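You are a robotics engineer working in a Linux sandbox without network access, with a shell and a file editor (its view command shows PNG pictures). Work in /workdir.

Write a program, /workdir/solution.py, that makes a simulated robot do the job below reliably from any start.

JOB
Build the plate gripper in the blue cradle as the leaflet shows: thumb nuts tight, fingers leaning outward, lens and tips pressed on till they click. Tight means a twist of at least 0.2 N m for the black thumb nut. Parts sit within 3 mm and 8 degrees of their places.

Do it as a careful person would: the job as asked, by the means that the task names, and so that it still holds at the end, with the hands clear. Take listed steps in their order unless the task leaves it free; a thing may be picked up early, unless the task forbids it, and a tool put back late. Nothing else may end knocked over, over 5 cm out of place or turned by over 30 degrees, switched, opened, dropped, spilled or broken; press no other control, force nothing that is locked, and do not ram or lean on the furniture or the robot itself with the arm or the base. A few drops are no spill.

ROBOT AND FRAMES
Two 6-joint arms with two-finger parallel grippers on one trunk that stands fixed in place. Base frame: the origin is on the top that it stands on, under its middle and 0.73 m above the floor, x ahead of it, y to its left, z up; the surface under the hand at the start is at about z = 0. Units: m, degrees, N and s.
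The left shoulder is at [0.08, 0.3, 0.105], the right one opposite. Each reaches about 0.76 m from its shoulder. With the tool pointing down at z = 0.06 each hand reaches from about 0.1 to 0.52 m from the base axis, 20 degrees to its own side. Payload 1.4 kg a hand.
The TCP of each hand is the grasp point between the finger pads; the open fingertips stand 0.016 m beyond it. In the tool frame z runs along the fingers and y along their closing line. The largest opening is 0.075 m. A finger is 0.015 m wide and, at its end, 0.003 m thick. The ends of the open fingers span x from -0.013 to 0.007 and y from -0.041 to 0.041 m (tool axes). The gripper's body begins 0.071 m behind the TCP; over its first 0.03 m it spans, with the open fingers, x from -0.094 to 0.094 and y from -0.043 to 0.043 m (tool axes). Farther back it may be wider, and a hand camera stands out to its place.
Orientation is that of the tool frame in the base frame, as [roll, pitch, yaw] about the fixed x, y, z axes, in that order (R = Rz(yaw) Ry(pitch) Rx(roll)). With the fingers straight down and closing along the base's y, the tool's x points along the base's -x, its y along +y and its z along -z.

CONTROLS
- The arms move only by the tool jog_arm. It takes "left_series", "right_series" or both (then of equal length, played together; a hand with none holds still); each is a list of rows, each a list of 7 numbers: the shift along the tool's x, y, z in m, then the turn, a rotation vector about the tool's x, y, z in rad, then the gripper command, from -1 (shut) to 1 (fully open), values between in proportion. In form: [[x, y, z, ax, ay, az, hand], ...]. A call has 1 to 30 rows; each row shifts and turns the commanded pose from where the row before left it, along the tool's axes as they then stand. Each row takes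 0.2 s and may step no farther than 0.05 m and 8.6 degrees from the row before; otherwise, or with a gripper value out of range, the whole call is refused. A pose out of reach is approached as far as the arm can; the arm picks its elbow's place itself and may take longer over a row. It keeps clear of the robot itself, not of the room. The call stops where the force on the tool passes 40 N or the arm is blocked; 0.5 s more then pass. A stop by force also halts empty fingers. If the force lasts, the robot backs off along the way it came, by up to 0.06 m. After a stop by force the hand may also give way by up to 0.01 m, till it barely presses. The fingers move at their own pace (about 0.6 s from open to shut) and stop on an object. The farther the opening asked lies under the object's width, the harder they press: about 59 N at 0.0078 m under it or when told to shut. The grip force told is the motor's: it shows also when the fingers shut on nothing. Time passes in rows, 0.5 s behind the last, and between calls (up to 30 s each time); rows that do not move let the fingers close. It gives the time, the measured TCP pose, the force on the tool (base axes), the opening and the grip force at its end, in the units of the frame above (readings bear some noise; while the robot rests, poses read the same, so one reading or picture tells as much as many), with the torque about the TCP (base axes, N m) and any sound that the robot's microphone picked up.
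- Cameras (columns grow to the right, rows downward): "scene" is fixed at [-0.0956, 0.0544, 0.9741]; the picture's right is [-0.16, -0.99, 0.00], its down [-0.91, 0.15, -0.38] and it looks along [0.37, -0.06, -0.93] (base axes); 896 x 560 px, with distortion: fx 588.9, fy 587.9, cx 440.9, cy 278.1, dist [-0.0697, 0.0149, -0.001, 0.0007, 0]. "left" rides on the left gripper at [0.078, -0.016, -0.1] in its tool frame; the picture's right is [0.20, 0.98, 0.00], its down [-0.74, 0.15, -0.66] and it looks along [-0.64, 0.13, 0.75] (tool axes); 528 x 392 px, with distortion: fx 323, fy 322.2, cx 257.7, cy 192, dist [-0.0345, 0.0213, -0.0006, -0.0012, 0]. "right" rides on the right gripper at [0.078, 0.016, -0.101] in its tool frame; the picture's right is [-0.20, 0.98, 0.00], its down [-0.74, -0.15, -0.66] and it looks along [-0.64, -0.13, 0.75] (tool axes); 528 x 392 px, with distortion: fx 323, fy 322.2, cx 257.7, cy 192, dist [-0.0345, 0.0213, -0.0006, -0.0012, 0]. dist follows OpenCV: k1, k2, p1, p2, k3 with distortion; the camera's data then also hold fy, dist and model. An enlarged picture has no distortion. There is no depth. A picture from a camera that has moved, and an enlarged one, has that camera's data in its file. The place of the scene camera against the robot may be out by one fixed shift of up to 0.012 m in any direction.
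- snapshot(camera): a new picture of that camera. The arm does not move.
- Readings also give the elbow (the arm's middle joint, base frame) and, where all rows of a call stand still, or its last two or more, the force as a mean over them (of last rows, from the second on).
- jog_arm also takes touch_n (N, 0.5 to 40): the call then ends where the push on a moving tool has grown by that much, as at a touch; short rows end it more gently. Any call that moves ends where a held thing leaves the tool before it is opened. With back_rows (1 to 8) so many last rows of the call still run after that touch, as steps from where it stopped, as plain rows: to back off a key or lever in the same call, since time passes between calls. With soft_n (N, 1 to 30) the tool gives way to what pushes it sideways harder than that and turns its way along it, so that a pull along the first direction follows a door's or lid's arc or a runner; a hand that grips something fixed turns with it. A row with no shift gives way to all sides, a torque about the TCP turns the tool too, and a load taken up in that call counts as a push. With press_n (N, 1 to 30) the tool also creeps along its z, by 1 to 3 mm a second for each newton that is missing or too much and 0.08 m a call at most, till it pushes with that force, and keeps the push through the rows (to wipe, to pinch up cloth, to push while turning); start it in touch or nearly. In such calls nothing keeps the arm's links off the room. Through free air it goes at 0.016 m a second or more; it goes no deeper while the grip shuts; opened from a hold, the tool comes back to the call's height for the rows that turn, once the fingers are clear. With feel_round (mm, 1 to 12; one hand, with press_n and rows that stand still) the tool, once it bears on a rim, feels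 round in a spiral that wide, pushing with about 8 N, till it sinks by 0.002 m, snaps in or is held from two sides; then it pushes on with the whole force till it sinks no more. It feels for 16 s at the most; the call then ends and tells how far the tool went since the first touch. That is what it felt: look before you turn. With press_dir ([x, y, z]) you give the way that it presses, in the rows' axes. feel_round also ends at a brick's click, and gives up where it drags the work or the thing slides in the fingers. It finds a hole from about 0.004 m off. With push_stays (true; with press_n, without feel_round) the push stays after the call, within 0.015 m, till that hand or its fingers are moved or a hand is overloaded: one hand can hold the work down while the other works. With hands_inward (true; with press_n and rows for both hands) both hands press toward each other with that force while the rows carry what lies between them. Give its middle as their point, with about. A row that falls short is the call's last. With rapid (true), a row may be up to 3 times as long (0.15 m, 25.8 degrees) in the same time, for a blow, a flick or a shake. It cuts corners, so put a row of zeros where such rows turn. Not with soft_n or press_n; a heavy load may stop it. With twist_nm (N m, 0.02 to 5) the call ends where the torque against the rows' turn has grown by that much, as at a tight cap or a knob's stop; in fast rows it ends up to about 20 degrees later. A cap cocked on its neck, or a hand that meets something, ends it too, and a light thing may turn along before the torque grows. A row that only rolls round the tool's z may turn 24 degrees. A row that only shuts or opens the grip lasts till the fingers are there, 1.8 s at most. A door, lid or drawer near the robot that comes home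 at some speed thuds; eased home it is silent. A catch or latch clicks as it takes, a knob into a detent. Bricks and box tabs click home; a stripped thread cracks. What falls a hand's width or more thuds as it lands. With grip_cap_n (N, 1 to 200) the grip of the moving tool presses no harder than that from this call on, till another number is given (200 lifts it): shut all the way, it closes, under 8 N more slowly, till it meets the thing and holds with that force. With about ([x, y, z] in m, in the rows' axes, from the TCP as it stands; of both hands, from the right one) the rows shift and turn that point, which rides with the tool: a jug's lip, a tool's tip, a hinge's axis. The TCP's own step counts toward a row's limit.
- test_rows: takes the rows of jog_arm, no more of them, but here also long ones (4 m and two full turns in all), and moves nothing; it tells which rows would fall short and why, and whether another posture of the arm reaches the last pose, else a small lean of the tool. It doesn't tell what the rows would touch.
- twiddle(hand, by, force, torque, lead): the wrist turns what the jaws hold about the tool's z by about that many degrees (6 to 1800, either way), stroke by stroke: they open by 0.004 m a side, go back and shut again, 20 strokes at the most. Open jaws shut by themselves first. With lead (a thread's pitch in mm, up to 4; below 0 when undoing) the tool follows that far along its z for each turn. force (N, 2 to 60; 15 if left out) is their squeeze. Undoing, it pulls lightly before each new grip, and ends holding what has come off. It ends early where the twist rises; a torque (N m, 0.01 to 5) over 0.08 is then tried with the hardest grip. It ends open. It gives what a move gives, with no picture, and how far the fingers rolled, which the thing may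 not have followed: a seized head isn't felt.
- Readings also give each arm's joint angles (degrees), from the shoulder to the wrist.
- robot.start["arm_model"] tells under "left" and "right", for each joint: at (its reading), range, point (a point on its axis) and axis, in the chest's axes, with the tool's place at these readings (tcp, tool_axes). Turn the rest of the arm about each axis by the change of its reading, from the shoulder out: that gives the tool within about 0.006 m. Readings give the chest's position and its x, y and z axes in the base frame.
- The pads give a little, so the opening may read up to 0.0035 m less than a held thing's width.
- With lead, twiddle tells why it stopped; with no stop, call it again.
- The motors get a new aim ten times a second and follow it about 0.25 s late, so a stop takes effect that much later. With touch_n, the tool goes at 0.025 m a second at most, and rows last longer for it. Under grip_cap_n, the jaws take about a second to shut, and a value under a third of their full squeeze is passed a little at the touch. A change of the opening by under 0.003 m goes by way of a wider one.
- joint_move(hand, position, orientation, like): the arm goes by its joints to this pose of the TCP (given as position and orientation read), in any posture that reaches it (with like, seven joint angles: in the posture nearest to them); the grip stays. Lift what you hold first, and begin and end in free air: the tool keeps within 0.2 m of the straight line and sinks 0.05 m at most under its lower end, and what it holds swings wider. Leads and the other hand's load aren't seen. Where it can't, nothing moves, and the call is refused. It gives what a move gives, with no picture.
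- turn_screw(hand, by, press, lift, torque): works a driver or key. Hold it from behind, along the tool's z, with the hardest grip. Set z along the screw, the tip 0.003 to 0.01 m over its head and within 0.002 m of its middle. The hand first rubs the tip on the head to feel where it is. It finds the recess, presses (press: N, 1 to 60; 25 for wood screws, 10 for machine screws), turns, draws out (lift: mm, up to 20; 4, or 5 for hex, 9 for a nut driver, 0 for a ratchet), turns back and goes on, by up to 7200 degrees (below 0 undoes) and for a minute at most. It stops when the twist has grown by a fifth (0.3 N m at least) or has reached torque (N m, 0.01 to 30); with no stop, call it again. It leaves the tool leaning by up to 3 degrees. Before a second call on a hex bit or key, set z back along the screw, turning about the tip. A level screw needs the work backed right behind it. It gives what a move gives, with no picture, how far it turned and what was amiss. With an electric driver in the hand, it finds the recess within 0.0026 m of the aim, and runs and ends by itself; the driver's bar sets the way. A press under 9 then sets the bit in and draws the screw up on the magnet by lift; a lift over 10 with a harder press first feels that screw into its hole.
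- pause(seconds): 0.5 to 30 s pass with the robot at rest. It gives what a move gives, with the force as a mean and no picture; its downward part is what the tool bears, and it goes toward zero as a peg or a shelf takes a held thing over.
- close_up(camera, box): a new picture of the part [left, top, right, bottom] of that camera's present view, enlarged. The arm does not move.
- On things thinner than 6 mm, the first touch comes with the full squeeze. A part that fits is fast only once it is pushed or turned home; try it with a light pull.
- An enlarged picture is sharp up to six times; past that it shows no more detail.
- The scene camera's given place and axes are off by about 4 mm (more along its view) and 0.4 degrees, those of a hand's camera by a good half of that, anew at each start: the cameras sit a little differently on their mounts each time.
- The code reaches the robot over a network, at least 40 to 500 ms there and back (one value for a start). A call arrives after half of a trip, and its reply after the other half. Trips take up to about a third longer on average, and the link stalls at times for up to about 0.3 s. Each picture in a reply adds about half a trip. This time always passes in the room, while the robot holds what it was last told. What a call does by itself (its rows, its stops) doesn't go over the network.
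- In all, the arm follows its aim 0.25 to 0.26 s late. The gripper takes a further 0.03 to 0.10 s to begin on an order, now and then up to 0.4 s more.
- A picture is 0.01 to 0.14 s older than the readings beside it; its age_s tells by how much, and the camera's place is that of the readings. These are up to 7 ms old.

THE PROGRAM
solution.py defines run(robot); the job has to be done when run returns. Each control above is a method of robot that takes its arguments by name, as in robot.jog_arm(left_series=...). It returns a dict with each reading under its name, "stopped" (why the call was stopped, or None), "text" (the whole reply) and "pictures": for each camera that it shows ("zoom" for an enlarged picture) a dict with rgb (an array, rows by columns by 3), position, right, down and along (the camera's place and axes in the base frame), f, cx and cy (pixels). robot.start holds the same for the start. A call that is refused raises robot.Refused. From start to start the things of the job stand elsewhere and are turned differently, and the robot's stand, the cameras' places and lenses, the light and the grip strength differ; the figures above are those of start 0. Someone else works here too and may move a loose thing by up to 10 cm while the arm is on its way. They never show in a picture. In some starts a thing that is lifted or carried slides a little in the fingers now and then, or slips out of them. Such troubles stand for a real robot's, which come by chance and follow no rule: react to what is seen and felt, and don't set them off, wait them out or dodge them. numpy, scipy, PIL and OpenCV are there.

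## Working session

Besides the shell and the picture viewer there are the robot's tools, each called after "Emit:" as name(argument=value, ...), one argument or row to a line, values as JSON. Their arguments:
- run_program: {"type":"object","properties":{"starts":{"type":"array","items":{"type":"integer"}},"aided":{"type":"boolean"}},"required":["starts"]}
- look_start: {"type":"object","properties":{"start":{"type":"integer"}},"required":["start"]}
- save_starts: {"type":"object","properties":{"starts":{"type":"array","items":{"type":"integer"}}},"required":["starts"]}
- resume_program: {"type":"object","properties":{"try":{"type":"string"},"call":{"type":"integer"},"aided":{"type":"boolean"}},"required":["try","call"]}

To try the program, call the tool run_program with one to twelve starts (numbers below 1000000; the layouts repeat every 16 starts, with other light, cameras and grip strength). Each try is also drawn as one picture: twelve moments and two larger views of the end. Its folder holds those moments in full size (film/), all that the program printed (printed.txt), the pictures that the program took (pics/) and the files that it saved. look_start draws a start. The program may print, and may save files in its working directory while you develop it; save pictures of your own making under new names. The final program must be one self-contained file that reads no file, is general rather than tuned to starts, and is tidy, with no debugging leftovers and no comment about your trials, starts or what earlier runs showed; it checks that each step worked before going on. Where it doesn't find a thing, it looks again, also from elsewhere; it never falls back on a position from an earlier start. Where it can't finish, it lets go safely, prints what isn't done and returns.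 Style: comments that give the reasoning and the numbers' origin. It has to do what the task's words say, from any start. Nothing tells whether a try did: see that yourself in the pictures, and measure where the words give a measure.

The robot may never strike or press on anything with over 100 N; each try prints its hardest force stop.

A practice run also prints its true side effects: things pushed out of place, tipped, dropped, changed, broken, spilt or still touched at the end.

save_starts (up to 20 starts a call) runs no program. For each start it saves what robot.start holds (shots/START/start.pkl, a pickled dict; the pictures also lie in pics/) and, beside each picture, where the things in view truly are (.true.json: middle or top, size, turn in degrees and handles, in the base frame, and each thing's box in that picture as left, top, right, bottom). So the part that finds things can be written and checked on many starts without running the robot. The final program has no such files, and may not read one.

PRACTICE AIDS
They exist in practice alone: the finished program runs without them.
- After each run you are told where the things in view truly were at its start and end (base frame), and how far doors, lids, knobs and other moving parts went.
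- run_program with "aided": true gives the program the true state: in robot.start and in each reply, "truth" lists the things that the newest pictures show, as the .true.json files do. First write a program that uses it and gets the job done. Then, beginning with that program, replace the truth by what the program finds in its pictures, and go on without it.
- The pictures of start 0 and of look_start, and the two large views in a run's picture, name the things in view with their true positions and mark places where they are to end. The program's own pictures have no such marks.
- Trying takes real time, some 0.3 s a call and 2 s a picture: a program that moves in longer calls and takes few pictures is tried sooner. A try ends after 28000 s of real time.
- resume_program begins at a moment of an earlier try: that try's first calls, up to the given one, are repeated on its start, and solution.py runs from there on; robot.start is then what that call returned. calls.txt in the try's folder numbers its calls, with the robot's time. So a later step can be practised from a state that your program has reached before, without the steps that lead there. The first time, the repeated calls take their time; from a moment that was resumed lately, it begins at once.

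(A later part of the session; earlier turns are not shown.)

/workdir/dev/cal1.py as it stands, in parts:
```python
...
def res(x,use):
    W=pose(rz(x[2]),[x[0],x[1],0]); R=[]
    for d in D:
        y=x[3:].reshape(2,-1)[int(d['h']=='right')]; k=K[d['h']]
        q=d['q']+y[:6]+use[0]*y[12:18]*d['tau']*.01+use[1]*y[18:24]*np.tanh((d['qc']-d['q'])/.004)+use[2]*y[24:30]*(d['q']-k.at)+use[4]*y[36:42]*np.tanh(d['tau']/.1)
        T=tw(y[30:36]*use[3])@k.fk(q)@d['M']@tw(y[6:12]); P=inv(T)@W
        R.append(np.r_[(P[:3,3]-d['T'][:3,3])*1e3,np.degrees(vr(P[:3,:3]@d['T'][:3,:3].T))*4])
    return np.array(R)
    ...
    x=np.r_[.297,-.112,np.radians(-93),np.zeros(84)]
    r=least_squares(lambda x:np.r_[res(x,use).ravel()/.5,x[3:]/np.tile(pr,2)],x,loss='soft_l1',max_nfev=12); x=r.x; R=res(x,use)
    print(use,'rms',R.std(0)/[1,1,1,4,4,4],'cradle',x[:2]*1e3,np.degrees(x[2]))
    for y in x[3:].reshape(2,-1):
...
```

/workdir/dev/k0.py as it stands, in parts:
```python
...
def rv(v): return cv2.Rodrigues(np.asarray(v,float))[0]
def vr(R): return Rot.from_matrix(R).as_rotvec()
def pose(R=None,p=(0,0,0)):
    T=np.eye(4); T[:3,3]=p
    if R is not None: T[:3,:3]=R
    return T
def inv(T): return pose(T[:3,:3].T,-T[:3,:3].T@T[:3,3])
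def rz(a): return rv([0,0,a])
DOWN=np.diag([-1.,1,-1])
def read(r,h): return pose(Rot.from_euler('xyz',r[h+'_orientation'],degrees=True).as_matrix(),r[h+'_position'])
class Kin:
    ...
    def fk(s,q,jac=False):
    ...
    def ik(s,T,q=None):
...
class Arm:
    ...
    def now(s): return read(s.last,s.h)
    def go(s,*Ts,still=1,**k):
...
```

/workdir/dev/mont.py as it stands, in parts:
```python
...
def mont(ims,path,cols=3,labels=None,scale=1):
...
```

```bash
cd /workdir/dev; python3 - <<'EOF'
s=open('cal1.py').read()
a=s.index("    r=least_squares"); b=s.index("    print(use")
s=s[:a]+'''    sc=np.r_[1,1,1,np.tile(pr,2)]; on=np.r_[[1]*3,np.tile(np.r_[[1]*12,np.repeat(use,6)],2)].astype(bool)
    for it in range(4):
        r=res(x,use).ravel()/.5; J=np.array([(res(x+1e-6*e,use).ravel()/.5-r)/1e-6 for e in np.eye(len(x))[on]]).T
        w=1/np.sqrt(1+r*r/4) if it else np.ones(len(r)); L=(1/sc**2)[on]; L[:3]=0
        x[on]-=np.linalg.solve((J.T*w)@J+np.diag(L),J.T@(w*r)+L*x[on])
    R=res(x,use)
'''+s[b:]
open('cal1.py','w').write(s)
EOF
OPENBLAS_NUM_THREADS=1 python3 cal1.py
```

```text
[0, 0, 0, 0, 0] rms [0.67 0.6  0.6  0.19 0.15 0.16] cradle [ 313.15 -116.37] -88.94378813144382
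   off [-1.42  0.23 -0.11 -2.01 -0.25  1.24] mount [-1.83  1.36 -0.7 ] [ 0.05 -0.02  0.02]
   off [ 1.24 -0.6   0.53 -5.66  0.59 -0.26] mount [-1.24  1.78 -4.47] [-0.21 -0.05 -0.01]
[1, 0, 0, 0, 0] rms [0.68 0.58 0.58 0.16 0.16 0.14] cradle [ 312.67 -116.29] -88.91424766450325
   off [-1.36 -0.2  -0.68 -1.87 -0.23  1.31] mount [-1.8   0.31  0.2 ] [0.18 0.02 0.05] [0.   0.05 0.14 0.28 1.1  0.21]
   off [ 1.3  -1.06 -0.73 -5.4   0.6  -0.23] mount [-1.22  0.84 -3.72] [-0.06 -0.06 -0.03] [ 0.    0.11  0.35  0.27  0.97 -0.35]
[1, 1, 0, 0, 0] rms [0.46 0.39 0.43 0.13 0.12 0.08] cradle [ 313.   -116.17] -88.87393414537448
   off [-1.4  -0.22 -0.54 -1.9  -0.26  1.31] mount [-1.75  0.41 -0.02] [0.16 0.02 0.06] [ 0.    0.07  0.09  0.31  0.79 -0.32] [-0.18 -0.05 -0.02 -0.01 -0.09 -0.04]
   off [ 1.23 -0.92 -0.46 -5.28  0.57 -0.32] mount [-0.99  0.52 -3.36] [-0.1  -0.08 -0.05] [ 0.    0.09  0.2   0.3   0.71 -0.76] [-0.18 -0.05 -0.03 -0.05 -0.1  -0.04]
[1, 0, 1, 0, 0] rms [0.65 0.54 0.57 0.15 0.15 0.14] cradle [ 313.2 -115. ] -88.78556310325052
   off [-1.7  -0.12 -0.13 -1.77 -0.23  1.32] mount [-1.82 -0.32  1.05] [0.13 0.01 0.04] [ 0.   -0.02  0.01  0.19  0.71  0.43] [ 0.35  0.55 -0.16 -0.61 -0.34 -0.04]
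   off [ 1.59  0.67 -1.52 -5.2   0.58 -0.25] mount [-1.17  0.08 -2.74] [-0.15 -0.07 -0.04] [ 0.   -0.22  0.49 -0.03  0.49 -0.96] [-0.46  2.06 -0.28 -0.91 -0.59 -0.04]
[1, 0, 0, 1, 0] rms [0.63 0.56 0.55 0.14 0.15 0.15] cradle [ 312.62 -116.67] -88.95178637025901
   off [-1.19 -0.25 -0.18 -2.25 -0.24  1.38] mount [-1.91 -0.3   0.82] [0.07 0.   0.04] [0.   0.01 0.05 0.27 0.51 0.19] [0.08 1.99 1.17 0.45 0.23 0.07]
   off [ 1.51 -0.83 -0.52 -5.89  0.55 -0.05] mount [-1.37 -0.74 -1.88] [-0.03 -0.06 -0.02] [ 0.    0.09  0.37  0.56  1.24 -0.49] [-0.08 -1.99  3.87 -0.09 -0.06 -0.07]
[1, 0, 0, 0, 1] rms [0.67 0.54 0.56 0.16 0.15 0.13] cradle [ 312.86 -116.17] -88.88794624226647
   off [-1.39 -0.2  -0.74 -2.2  -0.24  1.31] mount [-1.82  0.3   0.17] [0.19 0.02 0.05] [ 0.    0.05  0.16  0.19  0.9  -0.16] [ 0.   -0.   -0.01  0.37  0.04  0.04]
   off [ 1.27 -1.08 -0.29 -5.4   0.57 -0.28] mount [-1.15  0.68 -3.63] [-0.06 -0.07 -0.04] [0.   0.05 0.18 0.07 0.33 0.02] [ 0.    0.25 -0.    0.09  0.12 -0.04]
[1, 1, 0, 0, 1] rms [0.4  0.36 0.43 0.13 0.1  0.07] cradle [ 313.16 -116.19] -88.86490660816742
   off [-1.42 -0.19 -0.71 -2.11 -0.26  1.3 ] mount [-1.76  0.42 -0.04] [0.17 0.02 0.06] [0.   0.06 0.14 0.24 0.47 0.  ] [-0.19 -0.05 -0.02 -0.01 -0.09 -0.05] [ 0.   -0.   -0.01  0.24  0.07 -0.04]
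   off [ 1.19 -0.97 -0.09 -5.31  0.55 -0.37] mount [-0.95  0.46 -3.35] [-0.1  -0.09 -0.06] [ 0.    0.03  0.07  0.01  0.38 -0.06] [-0.18 -0.03 -0.02 -0.04 -0.1  -0.05] [ 0.    0.23 -0.    0.1   0.06 -0.1 ]
[ 0.    6.47  5.33  0.31  0.04 -0.01] [0.   2.51 0.26 0.27 0.24 0.06]
```

```bash
cd /workdir; cat > solution.py <<'EOF'
import sys; sys.path.insert(0,'/workdir/dev')
from k0 import *
def clean(r): return {k:v for k,v in r.items() if k not in('pictures','truth','text')}
def run(robot):
    np.set_printoptions(precision=2,suppress=True,linewidth=200)
    A={h:Arm(robot,h) for h in('left','right')}; log=[]
    sc=robot.start['pictures']['scene']
    def zoom(a,tag,half=.12,dz=.05):
        d=a.now()[:3,3]+[0,0,dz]-sc['position']; z=d@sc['along']; u=sc['cx']+sc['f']*d@sc['right']/z; v=sc['cy']+sc['f']*d@sc['down']/z; hh=sc['f']*half/z; hw=hh*1.6
        r=robot.close_up(camera='scene',box=[int(max(0,u-hw)),int(max(0,v-hh)),int(min(896,u+hw)),int(min(560,v+hh))]); log.append(dict(tag=tag,h=a.h,pic=r['pictures']['zoom'],read=clean(a.last)))
    a=A['right']
    for yaw in(0,-.8,-1.57,.8,1.57):
        a.go(pose(rz(yaw)@DOWN,[.36,-.36,.13]),still=2); zoom(a,'side')
    a.g=-1; a.go(still=4); zoom(a,'side')
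    for h in('right','left'):
        b=A[h]; b.go(pose(DOWN,[.33,-.45 if h=='right' else .45,.13]),still=2)
        for g in(1,.4,-.2,-.7,-1):
            b.g=g; b.go(still=4)
            r=robot.close_up(camera=h,box=[0,0,528,392]); log.append(dict(tag='own',h=h,pic=r['pictures']['zoom'],read=clean(b.last)))
            r=robot.close_up(camera=h,box=[132,78,396,274]); log.append(dict(tag='own2',h=h,pic=r['pictures']['zoom'],read=clean(b.last)))
            print(g,b.last[h+'_grip_width'],b.last[h+'_finger_force'])
    def j(tag,rows,**k):
        r=robot.jog_arm(right_series=rows,**k); a.last=r
        print(tag,r['time_s'],np.array(r['right_position'])*1e3,r['right_orientation'],r['right_wrist_force'],r.get('right_mean force'),r['stopped'],{k:v for k,v in r.items() if not k.startswith(('left_','right_','chest','time','stopped','text','pic','truth','right joints'))})
    a.go(pose(DOWN,[.36,-.5,.05]),still=2); Z=[0,0,0,0,0,0,-1]
    j('still',[Z]*2)
    j('touch',[[0,0,.004,0,0,0,-1]]*15,touch_n=5)
    j('still',[Z]*3)
    j('up20',[[0,0,-.02,0,0,0,-1],Z,Z])
    j('press',[Z]*10,press_n=8)
    j('still',[Z]*3)
    j('press',[Z]*5,press_n=20)
    j('still',[Z]*3)
    j('up20',[[0,0,-.02,0,0,0,-1],Z,Z])
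    j('feel',[Z]*5,press_n=10,feel_round=3)
    j('still',[Z]*3)
    j('up20',[[0,0,-.02,0,0,0,-1],Z,Z])
    for i in range(12): j('down3',[[0,0,.003,0,0,0,-1],Z,Z])
    j('up40',[[0,0,-.04,0,0,0,-1],Z,Z])
    pickle.dump((log,robot.start),open('log.pkl','wb'))
EOF
```

```text
(no output)
```

Emit:
run_program(
  starts=[1],
)

```text
start 1: the program ran to its end; ended at 113 s after 70 calls; force stops 0; side effects: none; picture: runs/006_start1/film.png
truly, at the start (base frame, m): gripper housing middle [0.4, 0.023, 0.02], turned 88.0 degrees; crank disc middle [0.497, 0.185, 0.008], turned 143.0 degrees; gripper cover middle [0.388, -0.178, 0.014], turned 19.0 degrees; jaw slider middle [0.477, -0.346, 0.017], turned -33.0 degrees; gripper finger middle [0.321, -0.412, 0.032], turned 99.0 degrees; jaw slider middle [0.305, 0.13, 0.017], turned 152.0 degrees; gripper finger middle [0.168, -0.127, 0.032], turned -137.0 degrees; lamp lens middle [0.252, -0.213, 0.009], turned -130.0 degrees; black thumb nut middle [0.131, 0.198, 0.008], turned 5.0 degrees; finger tip middle [0.54, -0.33, 0.009], turned -148.0 degrees; black thumb nut middle [0.374, 0.355, 0.008], turned -105.0 degrees; finger tip middle [0.169, -0.229, 0.009], turned -159.0 degrees; leaflet middle [0.634, -0.02, 0.133], turned -90.0 degrees
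truly, at the end (base frame, m): drive motor middle [0.164, 0.142, 0.025], turned 8.0 degrees; gripper housing middle [0.4, 0.023, 0.02], turned 88.0 degrees; crank disc middle [0.497, 0.185, 0.008], turned 143.0 degrees; gripper cover middle [0.388, -0.178, 0.014], turned 19.0 degrees; jaw slider middle [0.477, -0.346, 0.017], turned -33.0 degrees; gripper finger middle [0.321, -0.412, 0.032], turned 99.0 degrees; jaw slider middle [0.305, 0.13, 0.017], turned 152.0 degrees; gripper finger middle [0.168, -0.127, 0.032], turned -137.0 degrees; lamp lens middle [0.252, -0.213, 0.009], turned -130.0 degrees; black thumb nut middle [0.131, 0.198, 0.008], turned 5.0 degrees; finger tip middle [0.54, -0.33, 0.009], turned -148.0 degrees; black thumb nut middle [0.374, 0.355, 0.008], turned -105.0 degrees; finger tip middle [0.169, -0.229, 0.009], turned -159.0 degrees; solvent bottle middle [0.445, -0.64, 0.036], turned -90.0 degrees
e on the tool changed by as much as was asked; the commanded pose now lies on the row's line, as far along as the tool got {}
still 64.0 [ 362.5 -499.    19.5] [-179.3, 0.9, 179.9] [0.1, 0.8, 0.8] [0.18, 0.25, 1.43] None {}
up20 65.4 [ 360.8 -498.    29.3] [-179.8, 0.1, 179.9] [-0.6, 0.5, -0.9] [-0.55, 0.74, -1.39] None {}
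press 68.2 [ 365.2 -501.2   18.3] [-179.0, 1.6, 179.9] [1.8, -0.7, 6.6] [1.01, -0.35, 1.48] None {}
still 69.7 [ 365.3 -501.1   18.3] [-179.0, 1.6, 179.9] [1.9, -2.3, 8.2] [2.29, -0.62, 7.7] None {}
press 71.5 [ 365.4 -501.7   16.8] [-178.7, 2.0, 180.0] [1.9, -0.1, 16.4] [2.16, -0.73, 12.88] None {}
still 73.0 [ 365.4 -501.6   16.8] [-178.7, 2.0, 180.0] [2.5, 0.6, 15.7] [1.85, -0.73, 16.35] None {}
up20 74.5 [ 364.8 -501.1   18.6] [-178.7, 2.0, 179.9] [0.0, 0.5, 6.8] [0.32, 0.68, 9.04] None {}
feel 91.5 [ 364.6 -501.4   18.1] [-178.8, 2.0, 179.9] [-2.7, 3.6, 7.1] [0.6, 0.66, 9.04] None {'the right tool went since the first touch': [0.0, -0.0001, 0.0]}
still 93.0 [ 364.6 -501.4   18.1] [-178.8, 2.0, 179.9] [-2.7, 2.3, 6.7] [-2.74, 2.32, 6.24] None {}
up20 94.4 [ 365.2 -501.2   21.7] [-179.0, 1.7, 179.9] [-2.6, 2.5, -0.2] [-2.53, 2.03, -0.15] None {}
down3 95.8 [ 365.5 -501.5   21.6] [-179.0, 1.8, 179.9] [-1.8, 1.6, 0.7] [-2.11, 1.29, -0.22] None {}
down3 97.3 [ 366.  -501.8   21.1] [-178.9, 1.8, 179.9] [-2.2, 0.6, 0.2] [-1.65, 1.12, 0.35] None {}
down3 98.7 [ 366.  -502.1   19.1] [-179.0, 1.7, 179.9] [-1.2, 1.2, 1.7] [-1.03, 0.95, 1.32] None {}
down3 100.2 [ 366.2 -502.3   19. ] [-179.0, 1.8, 179.9] [-0.6, 1.3, 4.9] [-0.02, 0.8, 3.73] None {}
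down3 101.6 [ 366.3 -502.5   18.7] [-179.0, 1.8, 179.9] [0.8, -0.2, 6.6] [0.56, 0.96, 4.57] None {}
down3 103.1 [ 366.4 -502.5   18.1] [-179.0, 1.8, 179.9] [0.8, -0.8, 7.2] [1.05, 0.38, 6.74] None {}
down3 104.5 [ 366.5 -502.6   17.8] [-179.0, 1.8, 179.9] [1.4, 0.4, 8.7] [1.19, -0.22, 8.29] None {}
down3 106.0 [ 366.5 -502.8   17.6] [-179.0, 1.8, 179.9] [2.5, -0.3, 11.3] [2.27, -0.65, 11.51] None {}
down3 107.5 [ 366.6 -503.1   17.5] [-178.9, 1.9, 179.9] [3.1, -1.2, 13.2] [2.57, -0.3, 13.14] None {}
down3 108.9 [ 366.6 -503.1   17.3] [-178.9, 1.9, 179.9] [3.0, 0.6, 14.6] [2.44, -0.63, 14.32] None {}
down3 110.4 [ 366.5 -502.7   17. ] [-178.9, 1.9, 179.9] [1.9, -0.1, 15.1] [1.89, -0.38, 15.04] None {}
down3 111.8 [ 366.4 -503.    16.8] [-178.9, 1.9, 179.9] [2.6, -0.5, 15.5] [2.05, -0.56, 16.23] None {}
up40 113.3 [ 362.3 -499.9   20.6] [-179.4, 1.1, 179.9] [-1.8, 0.9, 0.2] [-1.01, 1.15, 0.86] None {}
```

```bash
cd /workdir; cat runs/006*/printed.txt | cut -c1-420 | head -28; python3 - <<'EOF'
import sys; sys.path.insert(0,'dev')
from k0 import *; from mont import mont
L,S=pickle.load(open('runs/006_start1/log.pkl','rb'))
I=[0,1,2,3,4,5]
mont([L[i]['pic']['rgb'][:,150:750] for i in I]+[L[i]['pic']['rgb'][::-1,::-1] for i in (6,10,15)],'pics/a.png',3,None,.9)
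EOF
```

```text
1 0.0749 0.0
0.4 0.053 0.2
-0.2 0.03 0.0
-0.7 0.0109 0.0
-1 0.0002 43.2
1 0.0751 0.1
0.4 0.0532 0.1
-0.2 0.03 0.0
-0.7 0.0106 0.1
-1 0.0 43.0
still 58.9 [ 355.9 -494.8   50.4] [179.8, -0.6, 179.9] [-2.9, 2.1, -0.7] [-2.42, 2.01, -1.15] None {}
touch 62.5 [ 362.6 -499.    19.4] [-179.3, 0.9, 179.9] [-0.1, 0.0, 2.5] None stopped in row 14 (right hand): the force on the tool changed by as much as was asked; the commanded pose now lies on the row's line, as far along as the tool got {}
still 64.0 [ 362.5 -499.    19.5] [-179.3, 0.9, 179.9] [0.1, 0.8, 0.8] [0.18, 0.25, 1.43] None {}
up20 65.4 [ 360.8 -498.    29.3] [-179.8, 0.1, 179.9] [-0.6, 0.5, -0.9] [-0.55, 0.74, -1.39] None {}
press 68.2 [ 365.2 -501.2   18.3] [-179.0, 1.6, 179.9] [1.8, -0.7, 6.6] [1.01, -0.35, 1.48] None {}
still 69.7 [ 365.3 -501.1   18.3] [-179.0, 1.6, 179.9] [1.9, -2.3, 8.2] [2.29, -0.62, 7.7] None {}
press 71.5 [ 365.4 -501.7   16.8] [-178.7, 2.0, 180.0] [1.9, -0.1, 16.4] [2.16, -0.73, 12.88] None {}
still 73.0 [ 365.4 -501.6   16.8] [-178.7, 2.0, 180.0] [2.5, 0.6, 15.7] [1.85, -0.73, 16.35] None {}
up20 74.5 [ 364.8 -501.1   18.6] [-178.7, 2.0, 179.9] [0.0, 0.5, 6.8] [0.32, 0.68, 9.04] None {}
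feel 91.5 [ 364.6 -501.4   18.1] [-178.8, 2.0, 179.9] [-2.7, 3.6, 7.1] [0.6, 0.66, 9.04] None {'the right tool went since the first touch': [0.0, -0.0001, 0.0]}
still 93.0 [ 364.6 -501.4   18.1] [-178.8, 2.0, 179.9] [-2.7, 2.3, 6.7] [-2.74, 2.32, 6.24] None {}
up20 94.4 [ 365.2 -501.2   21.7] [-179.0, 1.7, 179.9] [-2.6, 2.5, -0.2] [-2.53, 2.03, -0.15] None {}
down3 95.8 [ 365.5 -501.5   21.6] [-179.0, 1.8, 179.9] [-1.8, 1.6, 0.7] [-2.11, 1.29, -0.22] None {}
down3 97.3 [ 366.  -501.8   21.1] [-178.9, 1.8, 179.9] [-2.2, 0.6, 0.2] [-1.65, 1.12, 0.35] None {}
down3 98.7 [ 366.  -502.1   19.1] [-179.0, 1.7, 179.9] [-1.2, 1.2, 1.7] [-1.03, 0.95, 1.32] None {}
down3 100.2 [ 366.2 -502.3   19. ] [-179.0, 1.8, 179.9] [-0.6, 1.3, 4.9] [-0.02, 0.8, 3.73] None {}
down3 101.6 [ 366.3 -502.5   18.7] [-179.0, 1.8, 179.9] [0.8, -0.2, 6.6] [0.56, 0.96, 4.57] None {}
down3 103.1 [ 366.4 -502.5   18.1] [-179.0, 1.8, 179.9] [0.8, -0.8, 7.2] [1.05, 0.38, 6.74] None {}
```

View /workdir/pics/a.png

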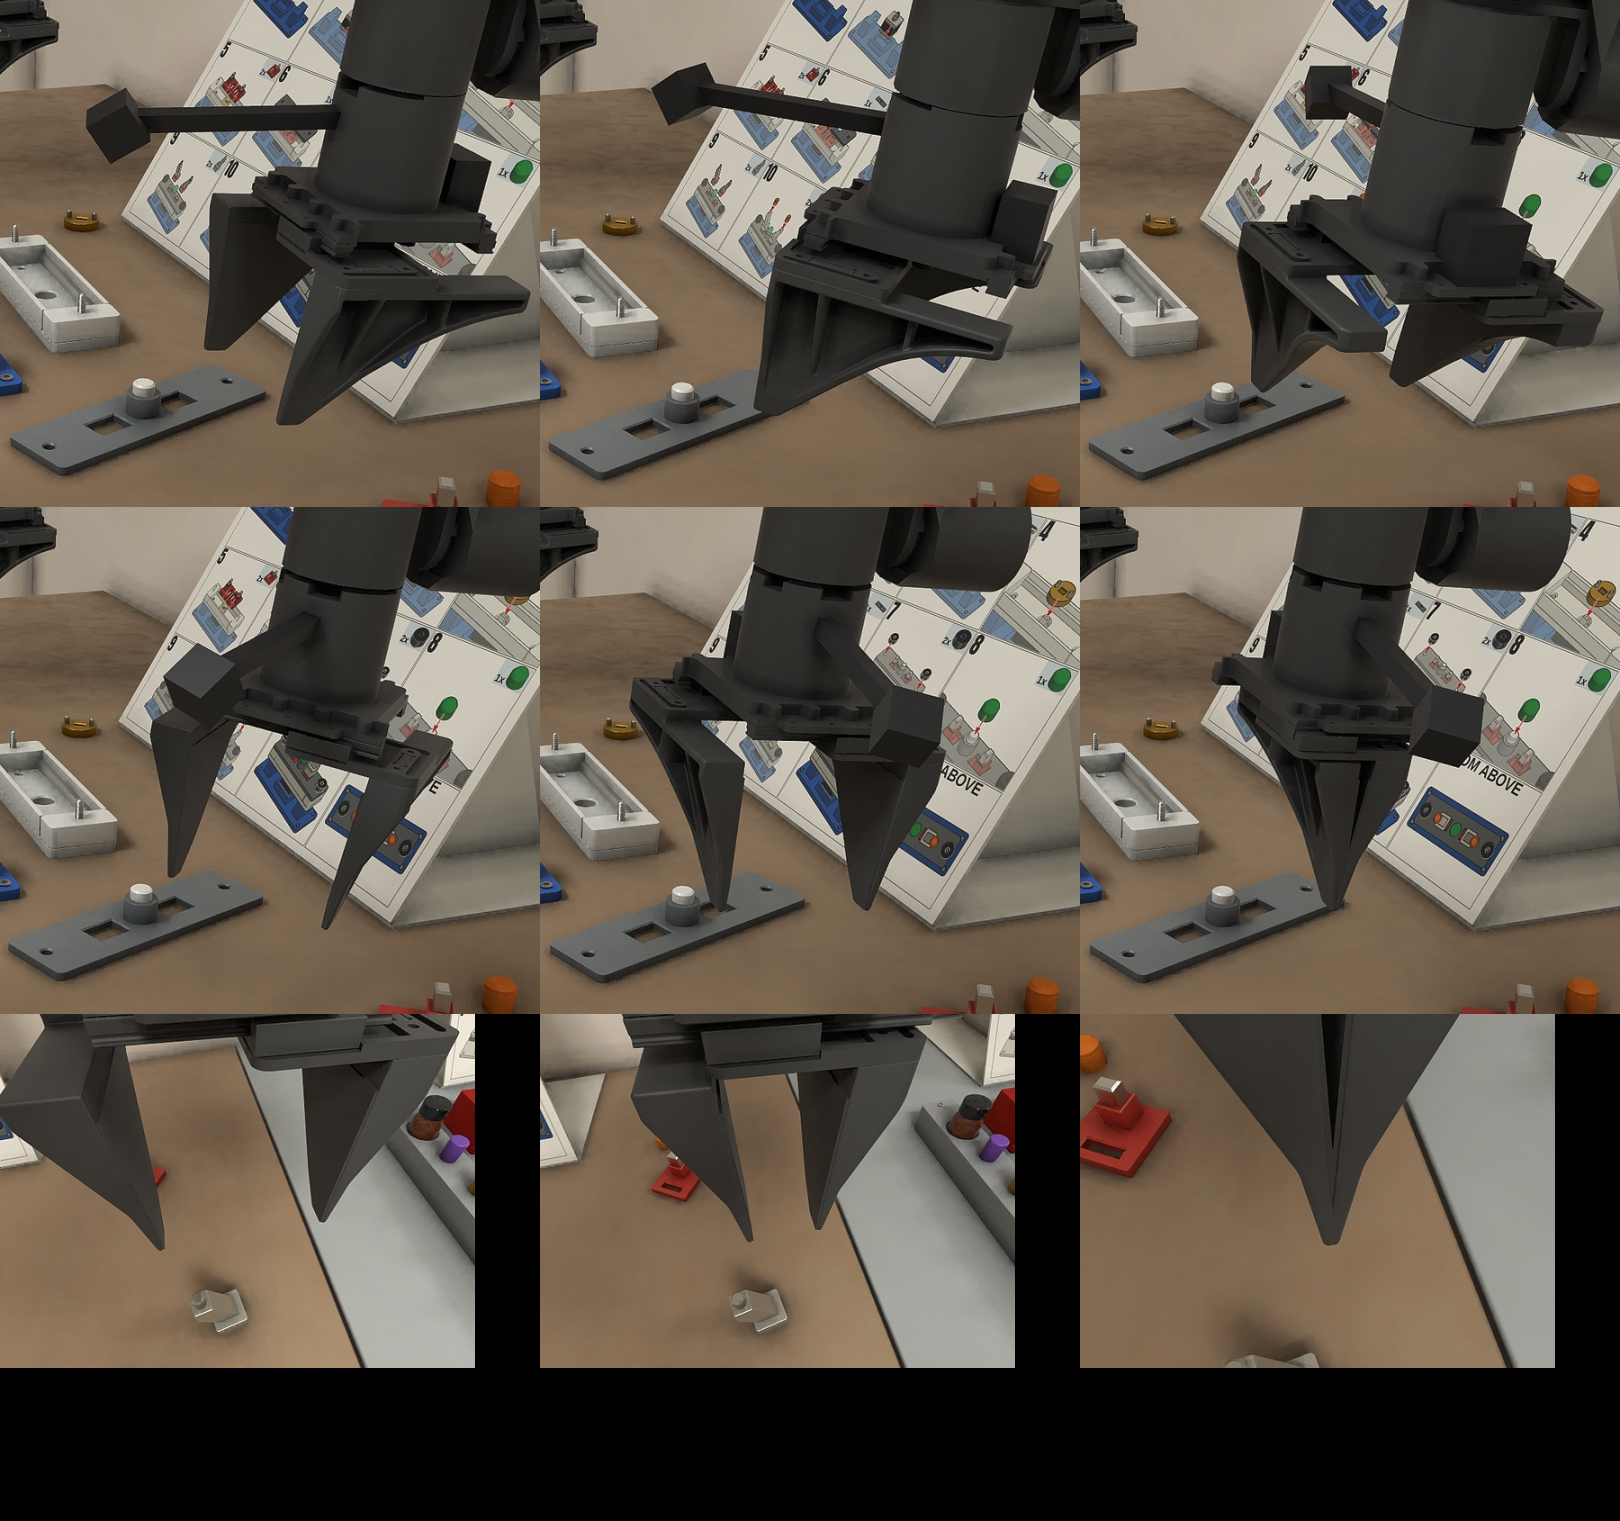

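```bash
cd /workdir/dev; python3 - <<'EOF'
from k0 import *
np.set_printoptions(precision=5,suppress=True,linewidth=200)
out=[]
for i in range(16):
    S=pickle.load(open(f'../shots/{i}/start.pkl','rb'))
    for h in('left','right'):
        k=Kin(S,h); F,J,P,A=k.fk(np.radians([0,0,90,90,90,0]),True); b=np.array([.06,.3 if h=='left' else -.3,0])
        p=S['pictures'][h]; M=inv(read(S,h))@pose(np.array([p['right'],p['down'],p['along']]).T,p['position'])
        out.append(np.r_[P[1]-b,(P[2]-P[1])[[0,2]],(P[3]-P[2])[[0,2]],(P[4]-P[3])[2],(P[5]-P[3])[:2],F[0,3]-P[3,0],F[1,3]-b[1],F[2,3]-P[4,2],vr(F[:3,:3]@DOWN.T)])
        if i<4: print(h,M[:3,3],vr(M[:3,:3]))
out=np.array(out); print(out[::2].mean(0)); print(out[1::2].mean(0)); print(out.std(0))
EOF
```

```text
left [ 0.07935 -0.01608 -0.0997 ] [-0.60076 -0.48833  1.30427]
right [ 0.07781  0.01526 -0.10008] [-0.51498 -0.63163  1.68964]
left [ 0.07823 -0.01544 -0.09977] [-0.60003 -0.4858   1.30428]
right [ 0.07888  0.01576 -0.09997] [-0.5154  -0.63071  1.69157]
left [ 0.07875 -0.01545 -0.09987] [-0.6006  -0.48841  1.30297]
right [ 0.07861  0.01525 -0.10049] [-0.51458 -0.63259  1.68983]
left [ 0.07854 -0.01748 -0.09964] [-0.60127 -0.48851  1.3032 ]
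right [ 0.07771  0.01637 -0.10001] [-0.51707 -0.63334  1.68939]
[ 0.02    -0.00002  0.105   -0.00001  0.26403  0.24499  0.06    -0.074   -0.       0.00003 -0.04401 -0.00002 -0.16631  0.00001  0.00004 -0.00002]
[ 0.02     0.00002  0.105   -0.00002  0.26403  0.245    0.05998 -0.07399  0.00001 -0.00003 -0.04398 -0.      -0.1663   0.00003 -0.00001 -0.00001]
[0.00001 0.00003 0.      0.00003 0.00003 0.00003 0.00004 0.00003 0.00005 0.00005 0.00005 0.00003 0.00004 0.00005 0.00007 0.00008]
```

```bash
cd /workdir; cat > solution.py <<'EOF'
import sys; sys.path.insert(0,'/workdir/dev')
from k0 import *
def clean(r): return {k:v for k,v in r.items() if k not in('pictures','truth','text')}
def run(robot):
    np.set_printoptions(precision=1,suppress=True,linewidth=200)
    A={h:Arm(robot,h) for h in('left','right')}; log=[]; rng=np.random.default_rng(1); dyn=[]
    def jm(a,T):
        try:
            a.last=robot.joint_move(hand=a.h,position=[float(x) for x in T[:3,3]],orientation=[float(x) for x in Rot.from_matrix(T[:3,:3]).as_euler('xyz',degrees=True)]); a.cmd=T.copy()
            a.go(still=2); return True
        except robot.Refused as e: print('refused',e); return False
    a=A['right']; b=A['left']
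    jm(b,pose(rz(-1.45)@DOWN@rv([0,-.75,0]),[.3,.17,.14]))
    q0=a.k.ik(pose(rz(.6)@DOWN,[0.30,-0.14,0.12]))[0]
    for roll in np.linspace(-112,112,15):
        q=q0.copy(); q[5]=np.radians(roll); a.go(a.k.fk(q),still=2)
        r=robot.close_up(camera='left',box=[100,20,428,264]); log.append(dict(pic=r['pictures']['zoom'],read=clean(a.last)))
    jm(b,pose(DOWN,[.33,.4,.14]))
    T0=pose(rz(.6)@DOWN,[0.3,-0.12,0.12]); jm(a,T0); w=np.radians([.5,1.2,.85,.7,.75,.65])
    def jq(qs,still=1):
        a.go(*[a.k.fk(q) for q in qs],still=still); q=a.k.ik(a.now(),qs[-1])[0]; dyn.append((np.array(qs),q)); return q
    q=a.k.ik(a.now())[0]
    for mode in 'ABDE':
        print(mode); bias=np.zeros(6)
        for trial in range(6):
            T=T0.copy(); T[:3,3]+=rng.uniform(-.003,.003,3); qt=a.k.ik(T,q)[0]; out=[]; I=np.zeros(6); c=a.k.ik(a.cmd,q)[0]
            for it in range(5):
                e=qt-q
                if mode=='A':
                    far=np.abs(e)>np.radians(.06); same=np.sign(c-q)==np.sign(e)
                    c=np.where(far,np.where(same&(np.abs(c-q)>.6*w),c+1.2*e,qt+np.sign(e)*w*.65),c); q=jq([c])
                if mode=='B':
                    q=jq([qt+bias+w*1.5*(-1)**j*(1-j/10) for j in range(11)]); bias+=.5*(qt-q)
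                if mode=='D':
                    s=np.array([1,1,1,-1,1,1]); q=jq([qt+bias-s*w*2,qt+bias-s*w*2,qt+bias,qt+bias+s*w]); bias+=.7*(qt-q)
                if mode=='E':
                    s=np.array([1,1,1,-1,1,1]); q=jq([qt+bias-s*w*1.7,qt+bias-s*w*1.7]+[qt+bias+s*w*(.0+j/10+.3*(-1)**j*(1-j/10)) for j in range(1,11)]); bias+=.7*(qt-q)
                out.append((a.now()[:3,3]-T[:3,3])*1e3)
            print(*out)
    pickle.dump((log,dyn,robot.start),open('log.pkl','wb'))
EOF
```

```text
(no output)
```

Emit:
run_program(
  starts=[0],
)

```text
start 0: the program ran to its end; ended at 345 s after 156 calls; force stops 0; side effects: none; picture: runs/007_start0/film.png
truly, at the start (base frame, m): drive motor middle [0.193, 0.126, 0.025], turned -164.0 degrees; gripper housing middle [0.323, 0.263, 0.02], turned -22.0 degrees; crank disc middle [0.406, 0.086, 0.008], turned 112.0 degrees; gripper cover middle [0.38, -0.088, 0.014], turned -82.0 degrees; jaw slider middle [0.472, -0.058, 0.017], turned -112.0 degrees; gripper finger middle [0.384, -0.281, 0.032], turned 104.0 degrees; jaw slider middle [0.386, -0.221, 0.017], turned -98.0 degrees; gripper finger middle [0.219, -0.21, 0.032], turned 161.0 degrees; lamp lens middle [0.18, -0.316, 0.009], turned 111.0 degrees; black thumb nut middle [0.322, 0.062, 0.008], turned -141.0 degrees; finger tip middle [0.359, -0.383, 0.009], turned -60.0 degrees; black thumb nut middle [0.441, -0.275, 0.008], turned 70.0 degrees; finger tip middle [0.505, -0.144, 0.009], turned -67.0 degrees; leaflet middle [0.634, -0.12, 0.133], turned -90.0 degrees
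truly, at the end (base frame, m): drive motor middle [0.193, 0.126, 0.025], turned -164.0 degrees; gripper housing middle [0.323, 0.263, 0.02], turned -22.0 degrees; crank disc middle [0.406, 0.086, 0.008], turned 112.0 degrees; gripper cover middle [0.38, -0.088, 0.014], turned -82.0 degrees; jaw slider middle [0.472, -0.058, 0.017], turned -112.0 degrees; gripper finger middle [0.384, -0.281, 0.032], turned 104.0 degrees; jaw slider middle [0.386, -0.221, 0.017], turned -98.0 degrees; gripper finger middle [0.219, -0.21, 0.032], turned 161.0 degrees; lamp lens middle [0.18, -0.316, 0.009], turned 111.0 degrees; black thumb nut middle [0.322, 0.062, 0.008], turned -141.0 degrees; finger tip middle [0.359, -0.383, 0.009], turned -60.0 degrees; black thumb nut middle [0.441, -0.275, 0.008], turned 70.0 degrees; finger tip middle [0.505, -0.144, 0.009], turned -67.0 degrees; leaflet middle [0.634, -0.12, 0.133], turned -90.0 degrees
A
[-1.3 -0.6 -1.2] [2.9 2.  2.8] [1.  1.6 1.3] [ 0.7 -0.4  0.2] [-0.5  0.4 -0.2]
[-1.8 -0.9 -1.3] [-0.7 -0.5 -0. ] [ 0.3 -0.7  0.1] [ 0.7  0.3 -0.2] [ 0.2 -0.3  0.2]
[-1.3 -0.4 -0.6] [-0.1 -1.  -0.4] [-0.5  0.  -0.1] [ 0.7 -1.1 -0.2] [-0.4  0.7  0.2]
[ 1.9 -0.1  0.9] [-0.3  0.2 -1.1] [-0.9  0.2  0.3] [-0.1 -0.8  0.5] [-1.   0.9  0.3]
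[-0.3  0.8  0.5] [0.2 0.7 0.3] [ 1.2  0.9 -0.2] [ 0.7 -0.9 -0.1] [-0.6  0.2 -0.1]
[-1.8  1.1 -2.9] [-0.6 -1.5 -2.1] [-0.9 -0.4 -1. ] [2.4 0.3 1.7] [0.9 0.9 3. ]
B
[-0.4 -1.7  0.3] [-0.8 -0.9 -0.9] [-1.  -0.5 -0.8] [-0.5  0.7 -2.1] [-0.2  0.4 -1.9]
[0.1 0.1 1.3] [ 0.7 -0.   0.6] [0.5 0.3 0.2] [0.2 0.4 0.1] [0.7 0.7 0. ]
[-1.4 -0.2  1.2] [1.3 1.4 0.3] [-0.6  0.2 -0.2] [0.8 0.7 0.2] [ 0.5  0.3 -0.1]
[-0.7 -0.1  0.5] [-0.5 -0.8 -1.7] [-0.8 -0.6 -1.5] [-0.7  0.  -1.3] [-0.1 -0.1  0.2]
[0.8 0.3 2. ] [1.6 0.4 0.2] [1.1 0.  0.1] [ 0.2 -0.2 -0.4] [-0.4 -1.5  0.4]
[1.4 0.5 2.3] [0.4 0.4 0.6] [-0.9 -0.3 -0.9] [-0.7 -0.1 -0.1] [-0.2  0.5 -1.6]
D
[ 1.5  1.  -3. ] [ 0.8  0.9 -1.5] [-0.3 -0.3 -1.2] [-0.5  1.8  0.5] [ 1.2 -0.2 -0.3]
[ 0.1 -1.  -0.8] [-1.3 -1.  -1.2] [ 0.4 -0.1  1.1] [-0.9  1.1  2.1] [-1.   0.6  0.5]
[-0.8  0.5  0.7] [-0.1  0.5 -0.2] [ 1.  -2.2 -0.5] [ 0.4 -0.4 -0.1] [-1.3  0.  -1.3]
[1.7 0.7 0.7] [-1.   0.8 -1.2] [ 0.1 -1.5  2. ] [-1.1  0.3  0.8] [ 2.5  0.9 -0.5]
[-0.5 -2.3 -0.6] [-1.5  0.7 -0.6] [-0.5 -0.2 -1.2] [ 1.7  1.1 -0.9] [-0.6 -0.5  1.7]
[ 0.3 -0.3 -0.1] [ 1.  -1.1  1.5] [-1.2  0.3  1.2] [ 0.2  0.6 -0. ] [ 0.7 -1.7  1.8]
E
[ 1.5  1.  -3.5] [1.  0.9 0.3] [-0.4 -0.3 -0.8] [-0.1  0.5  0.6] [-0.2  0.1  0.8]
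[ 0.1 -1.1 -0.3] [0.7 0.1 0.3] [-0.5  0.1 -1.5] [-0.2 -0.4 -0.1] [1.3 1.  0.2]
[-0.  -0.3  0.1] [-0.8 -0.8 -0.9] [0.3 1.3 1.3] [0.9 0.4 0.1] [ 0.3 -0.2 -0.2]
[0.1 0.3 0.3] [ 0.1 -1.3  0.5] [-0.7  0.2  0.1] [0.5 0.8 0. ] [-1.  -0.3 -2.3]
[-0.5 -0.1  0.2] [ 1.3 -0.9  1.6] [-0.6 -0.4 -1.5] [ 0.8  0.3 -0. ] [ 0.  -0.4  0.7]
[-0.4  1.1 -0.9] [ 0.3 -0.3  0.1] [ 0.1 -0.4  0.4] [ 0.  -0.1  0.6] [-0.5  0.5  0.2]
```

```bash
cd /workdir; python3 - <<'EOF'
import sys; sys.path.insert(0,'dev')
from k0 import *; from mont import mont
L,D,S=pickle.load(open('runs/007_start0/log.pkl','rb'))
mont([l['pic']['rgb'][::-1,::-1] for l in L],'pics/a.png',5,None,.7)
EOF
head -12 runs/007_start0/printed.txt
```

```text
A
[-1.3 -0.6 -1.2] [2.9 2.  2.8] [1.  1.6 1.3] [ 0.7 -0.4  0.2] [-0.5  0.4 -0.2]
[-1.8 -0.9 -1.3] [-0.7 -0.5 -0. ] [ 0.3 -0.7  0.1] [ 0.7  0.3 -0.2] [ 0.2 -0.3  0.2]
[-1.3 -0.4 -0.6] [-0.1 -1.  -0.4] [-0.5  0.  -0.1] [ 0.7 -1.1 -0.2] [-0.4  0.7  0.2]
[ 1.9 -0.1  0.9] [-0.3  0.2 -1.1] [-0.9  0.2  0.3] [-0.1 -0.8  0.5] [-1.   0.9  0.3]
[-0.3  0.8  0.5] [0.2 0.7 0.3] [ 1.2  0.9 -0.2] [ 0.7 -0.9 -0.1] [-0.6  0.2 -0.1]
[-1.8  1.1 -2.9] [-0.6 -1.5 -2.1] [-0.9 -0.4 -1. ] [2.4 0.3 1.7] [0.9 0.9 3. ]
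B
[-0.4 -1.7  0.3] [-0.8 -0.9 -0.9] [-1.  -0.5 -0.8] [-0.5  0.7 -2.1] [-0.2  0.4 -1.9]
[0.1 0.1 1.3] [ 0.7 -0.   0.6] [0.5 0.3 0.2] [0.2 0.4 0.1] [0.7 0.7 0. ]
[-1.4 -0.2  1.2] [1.3 1.4 0.3] [-0.6  0.2 -0.2] [0.8 0.7 0.2] [ 0.5  0.3 -0.1]
[-0.7 -0.1  0.5] [-0.5 -0.8 -1.7] [-0.8 -0.6 -1.5] [-0.7  0.  -1.3] [-0.1 -0.1  0.2]
```

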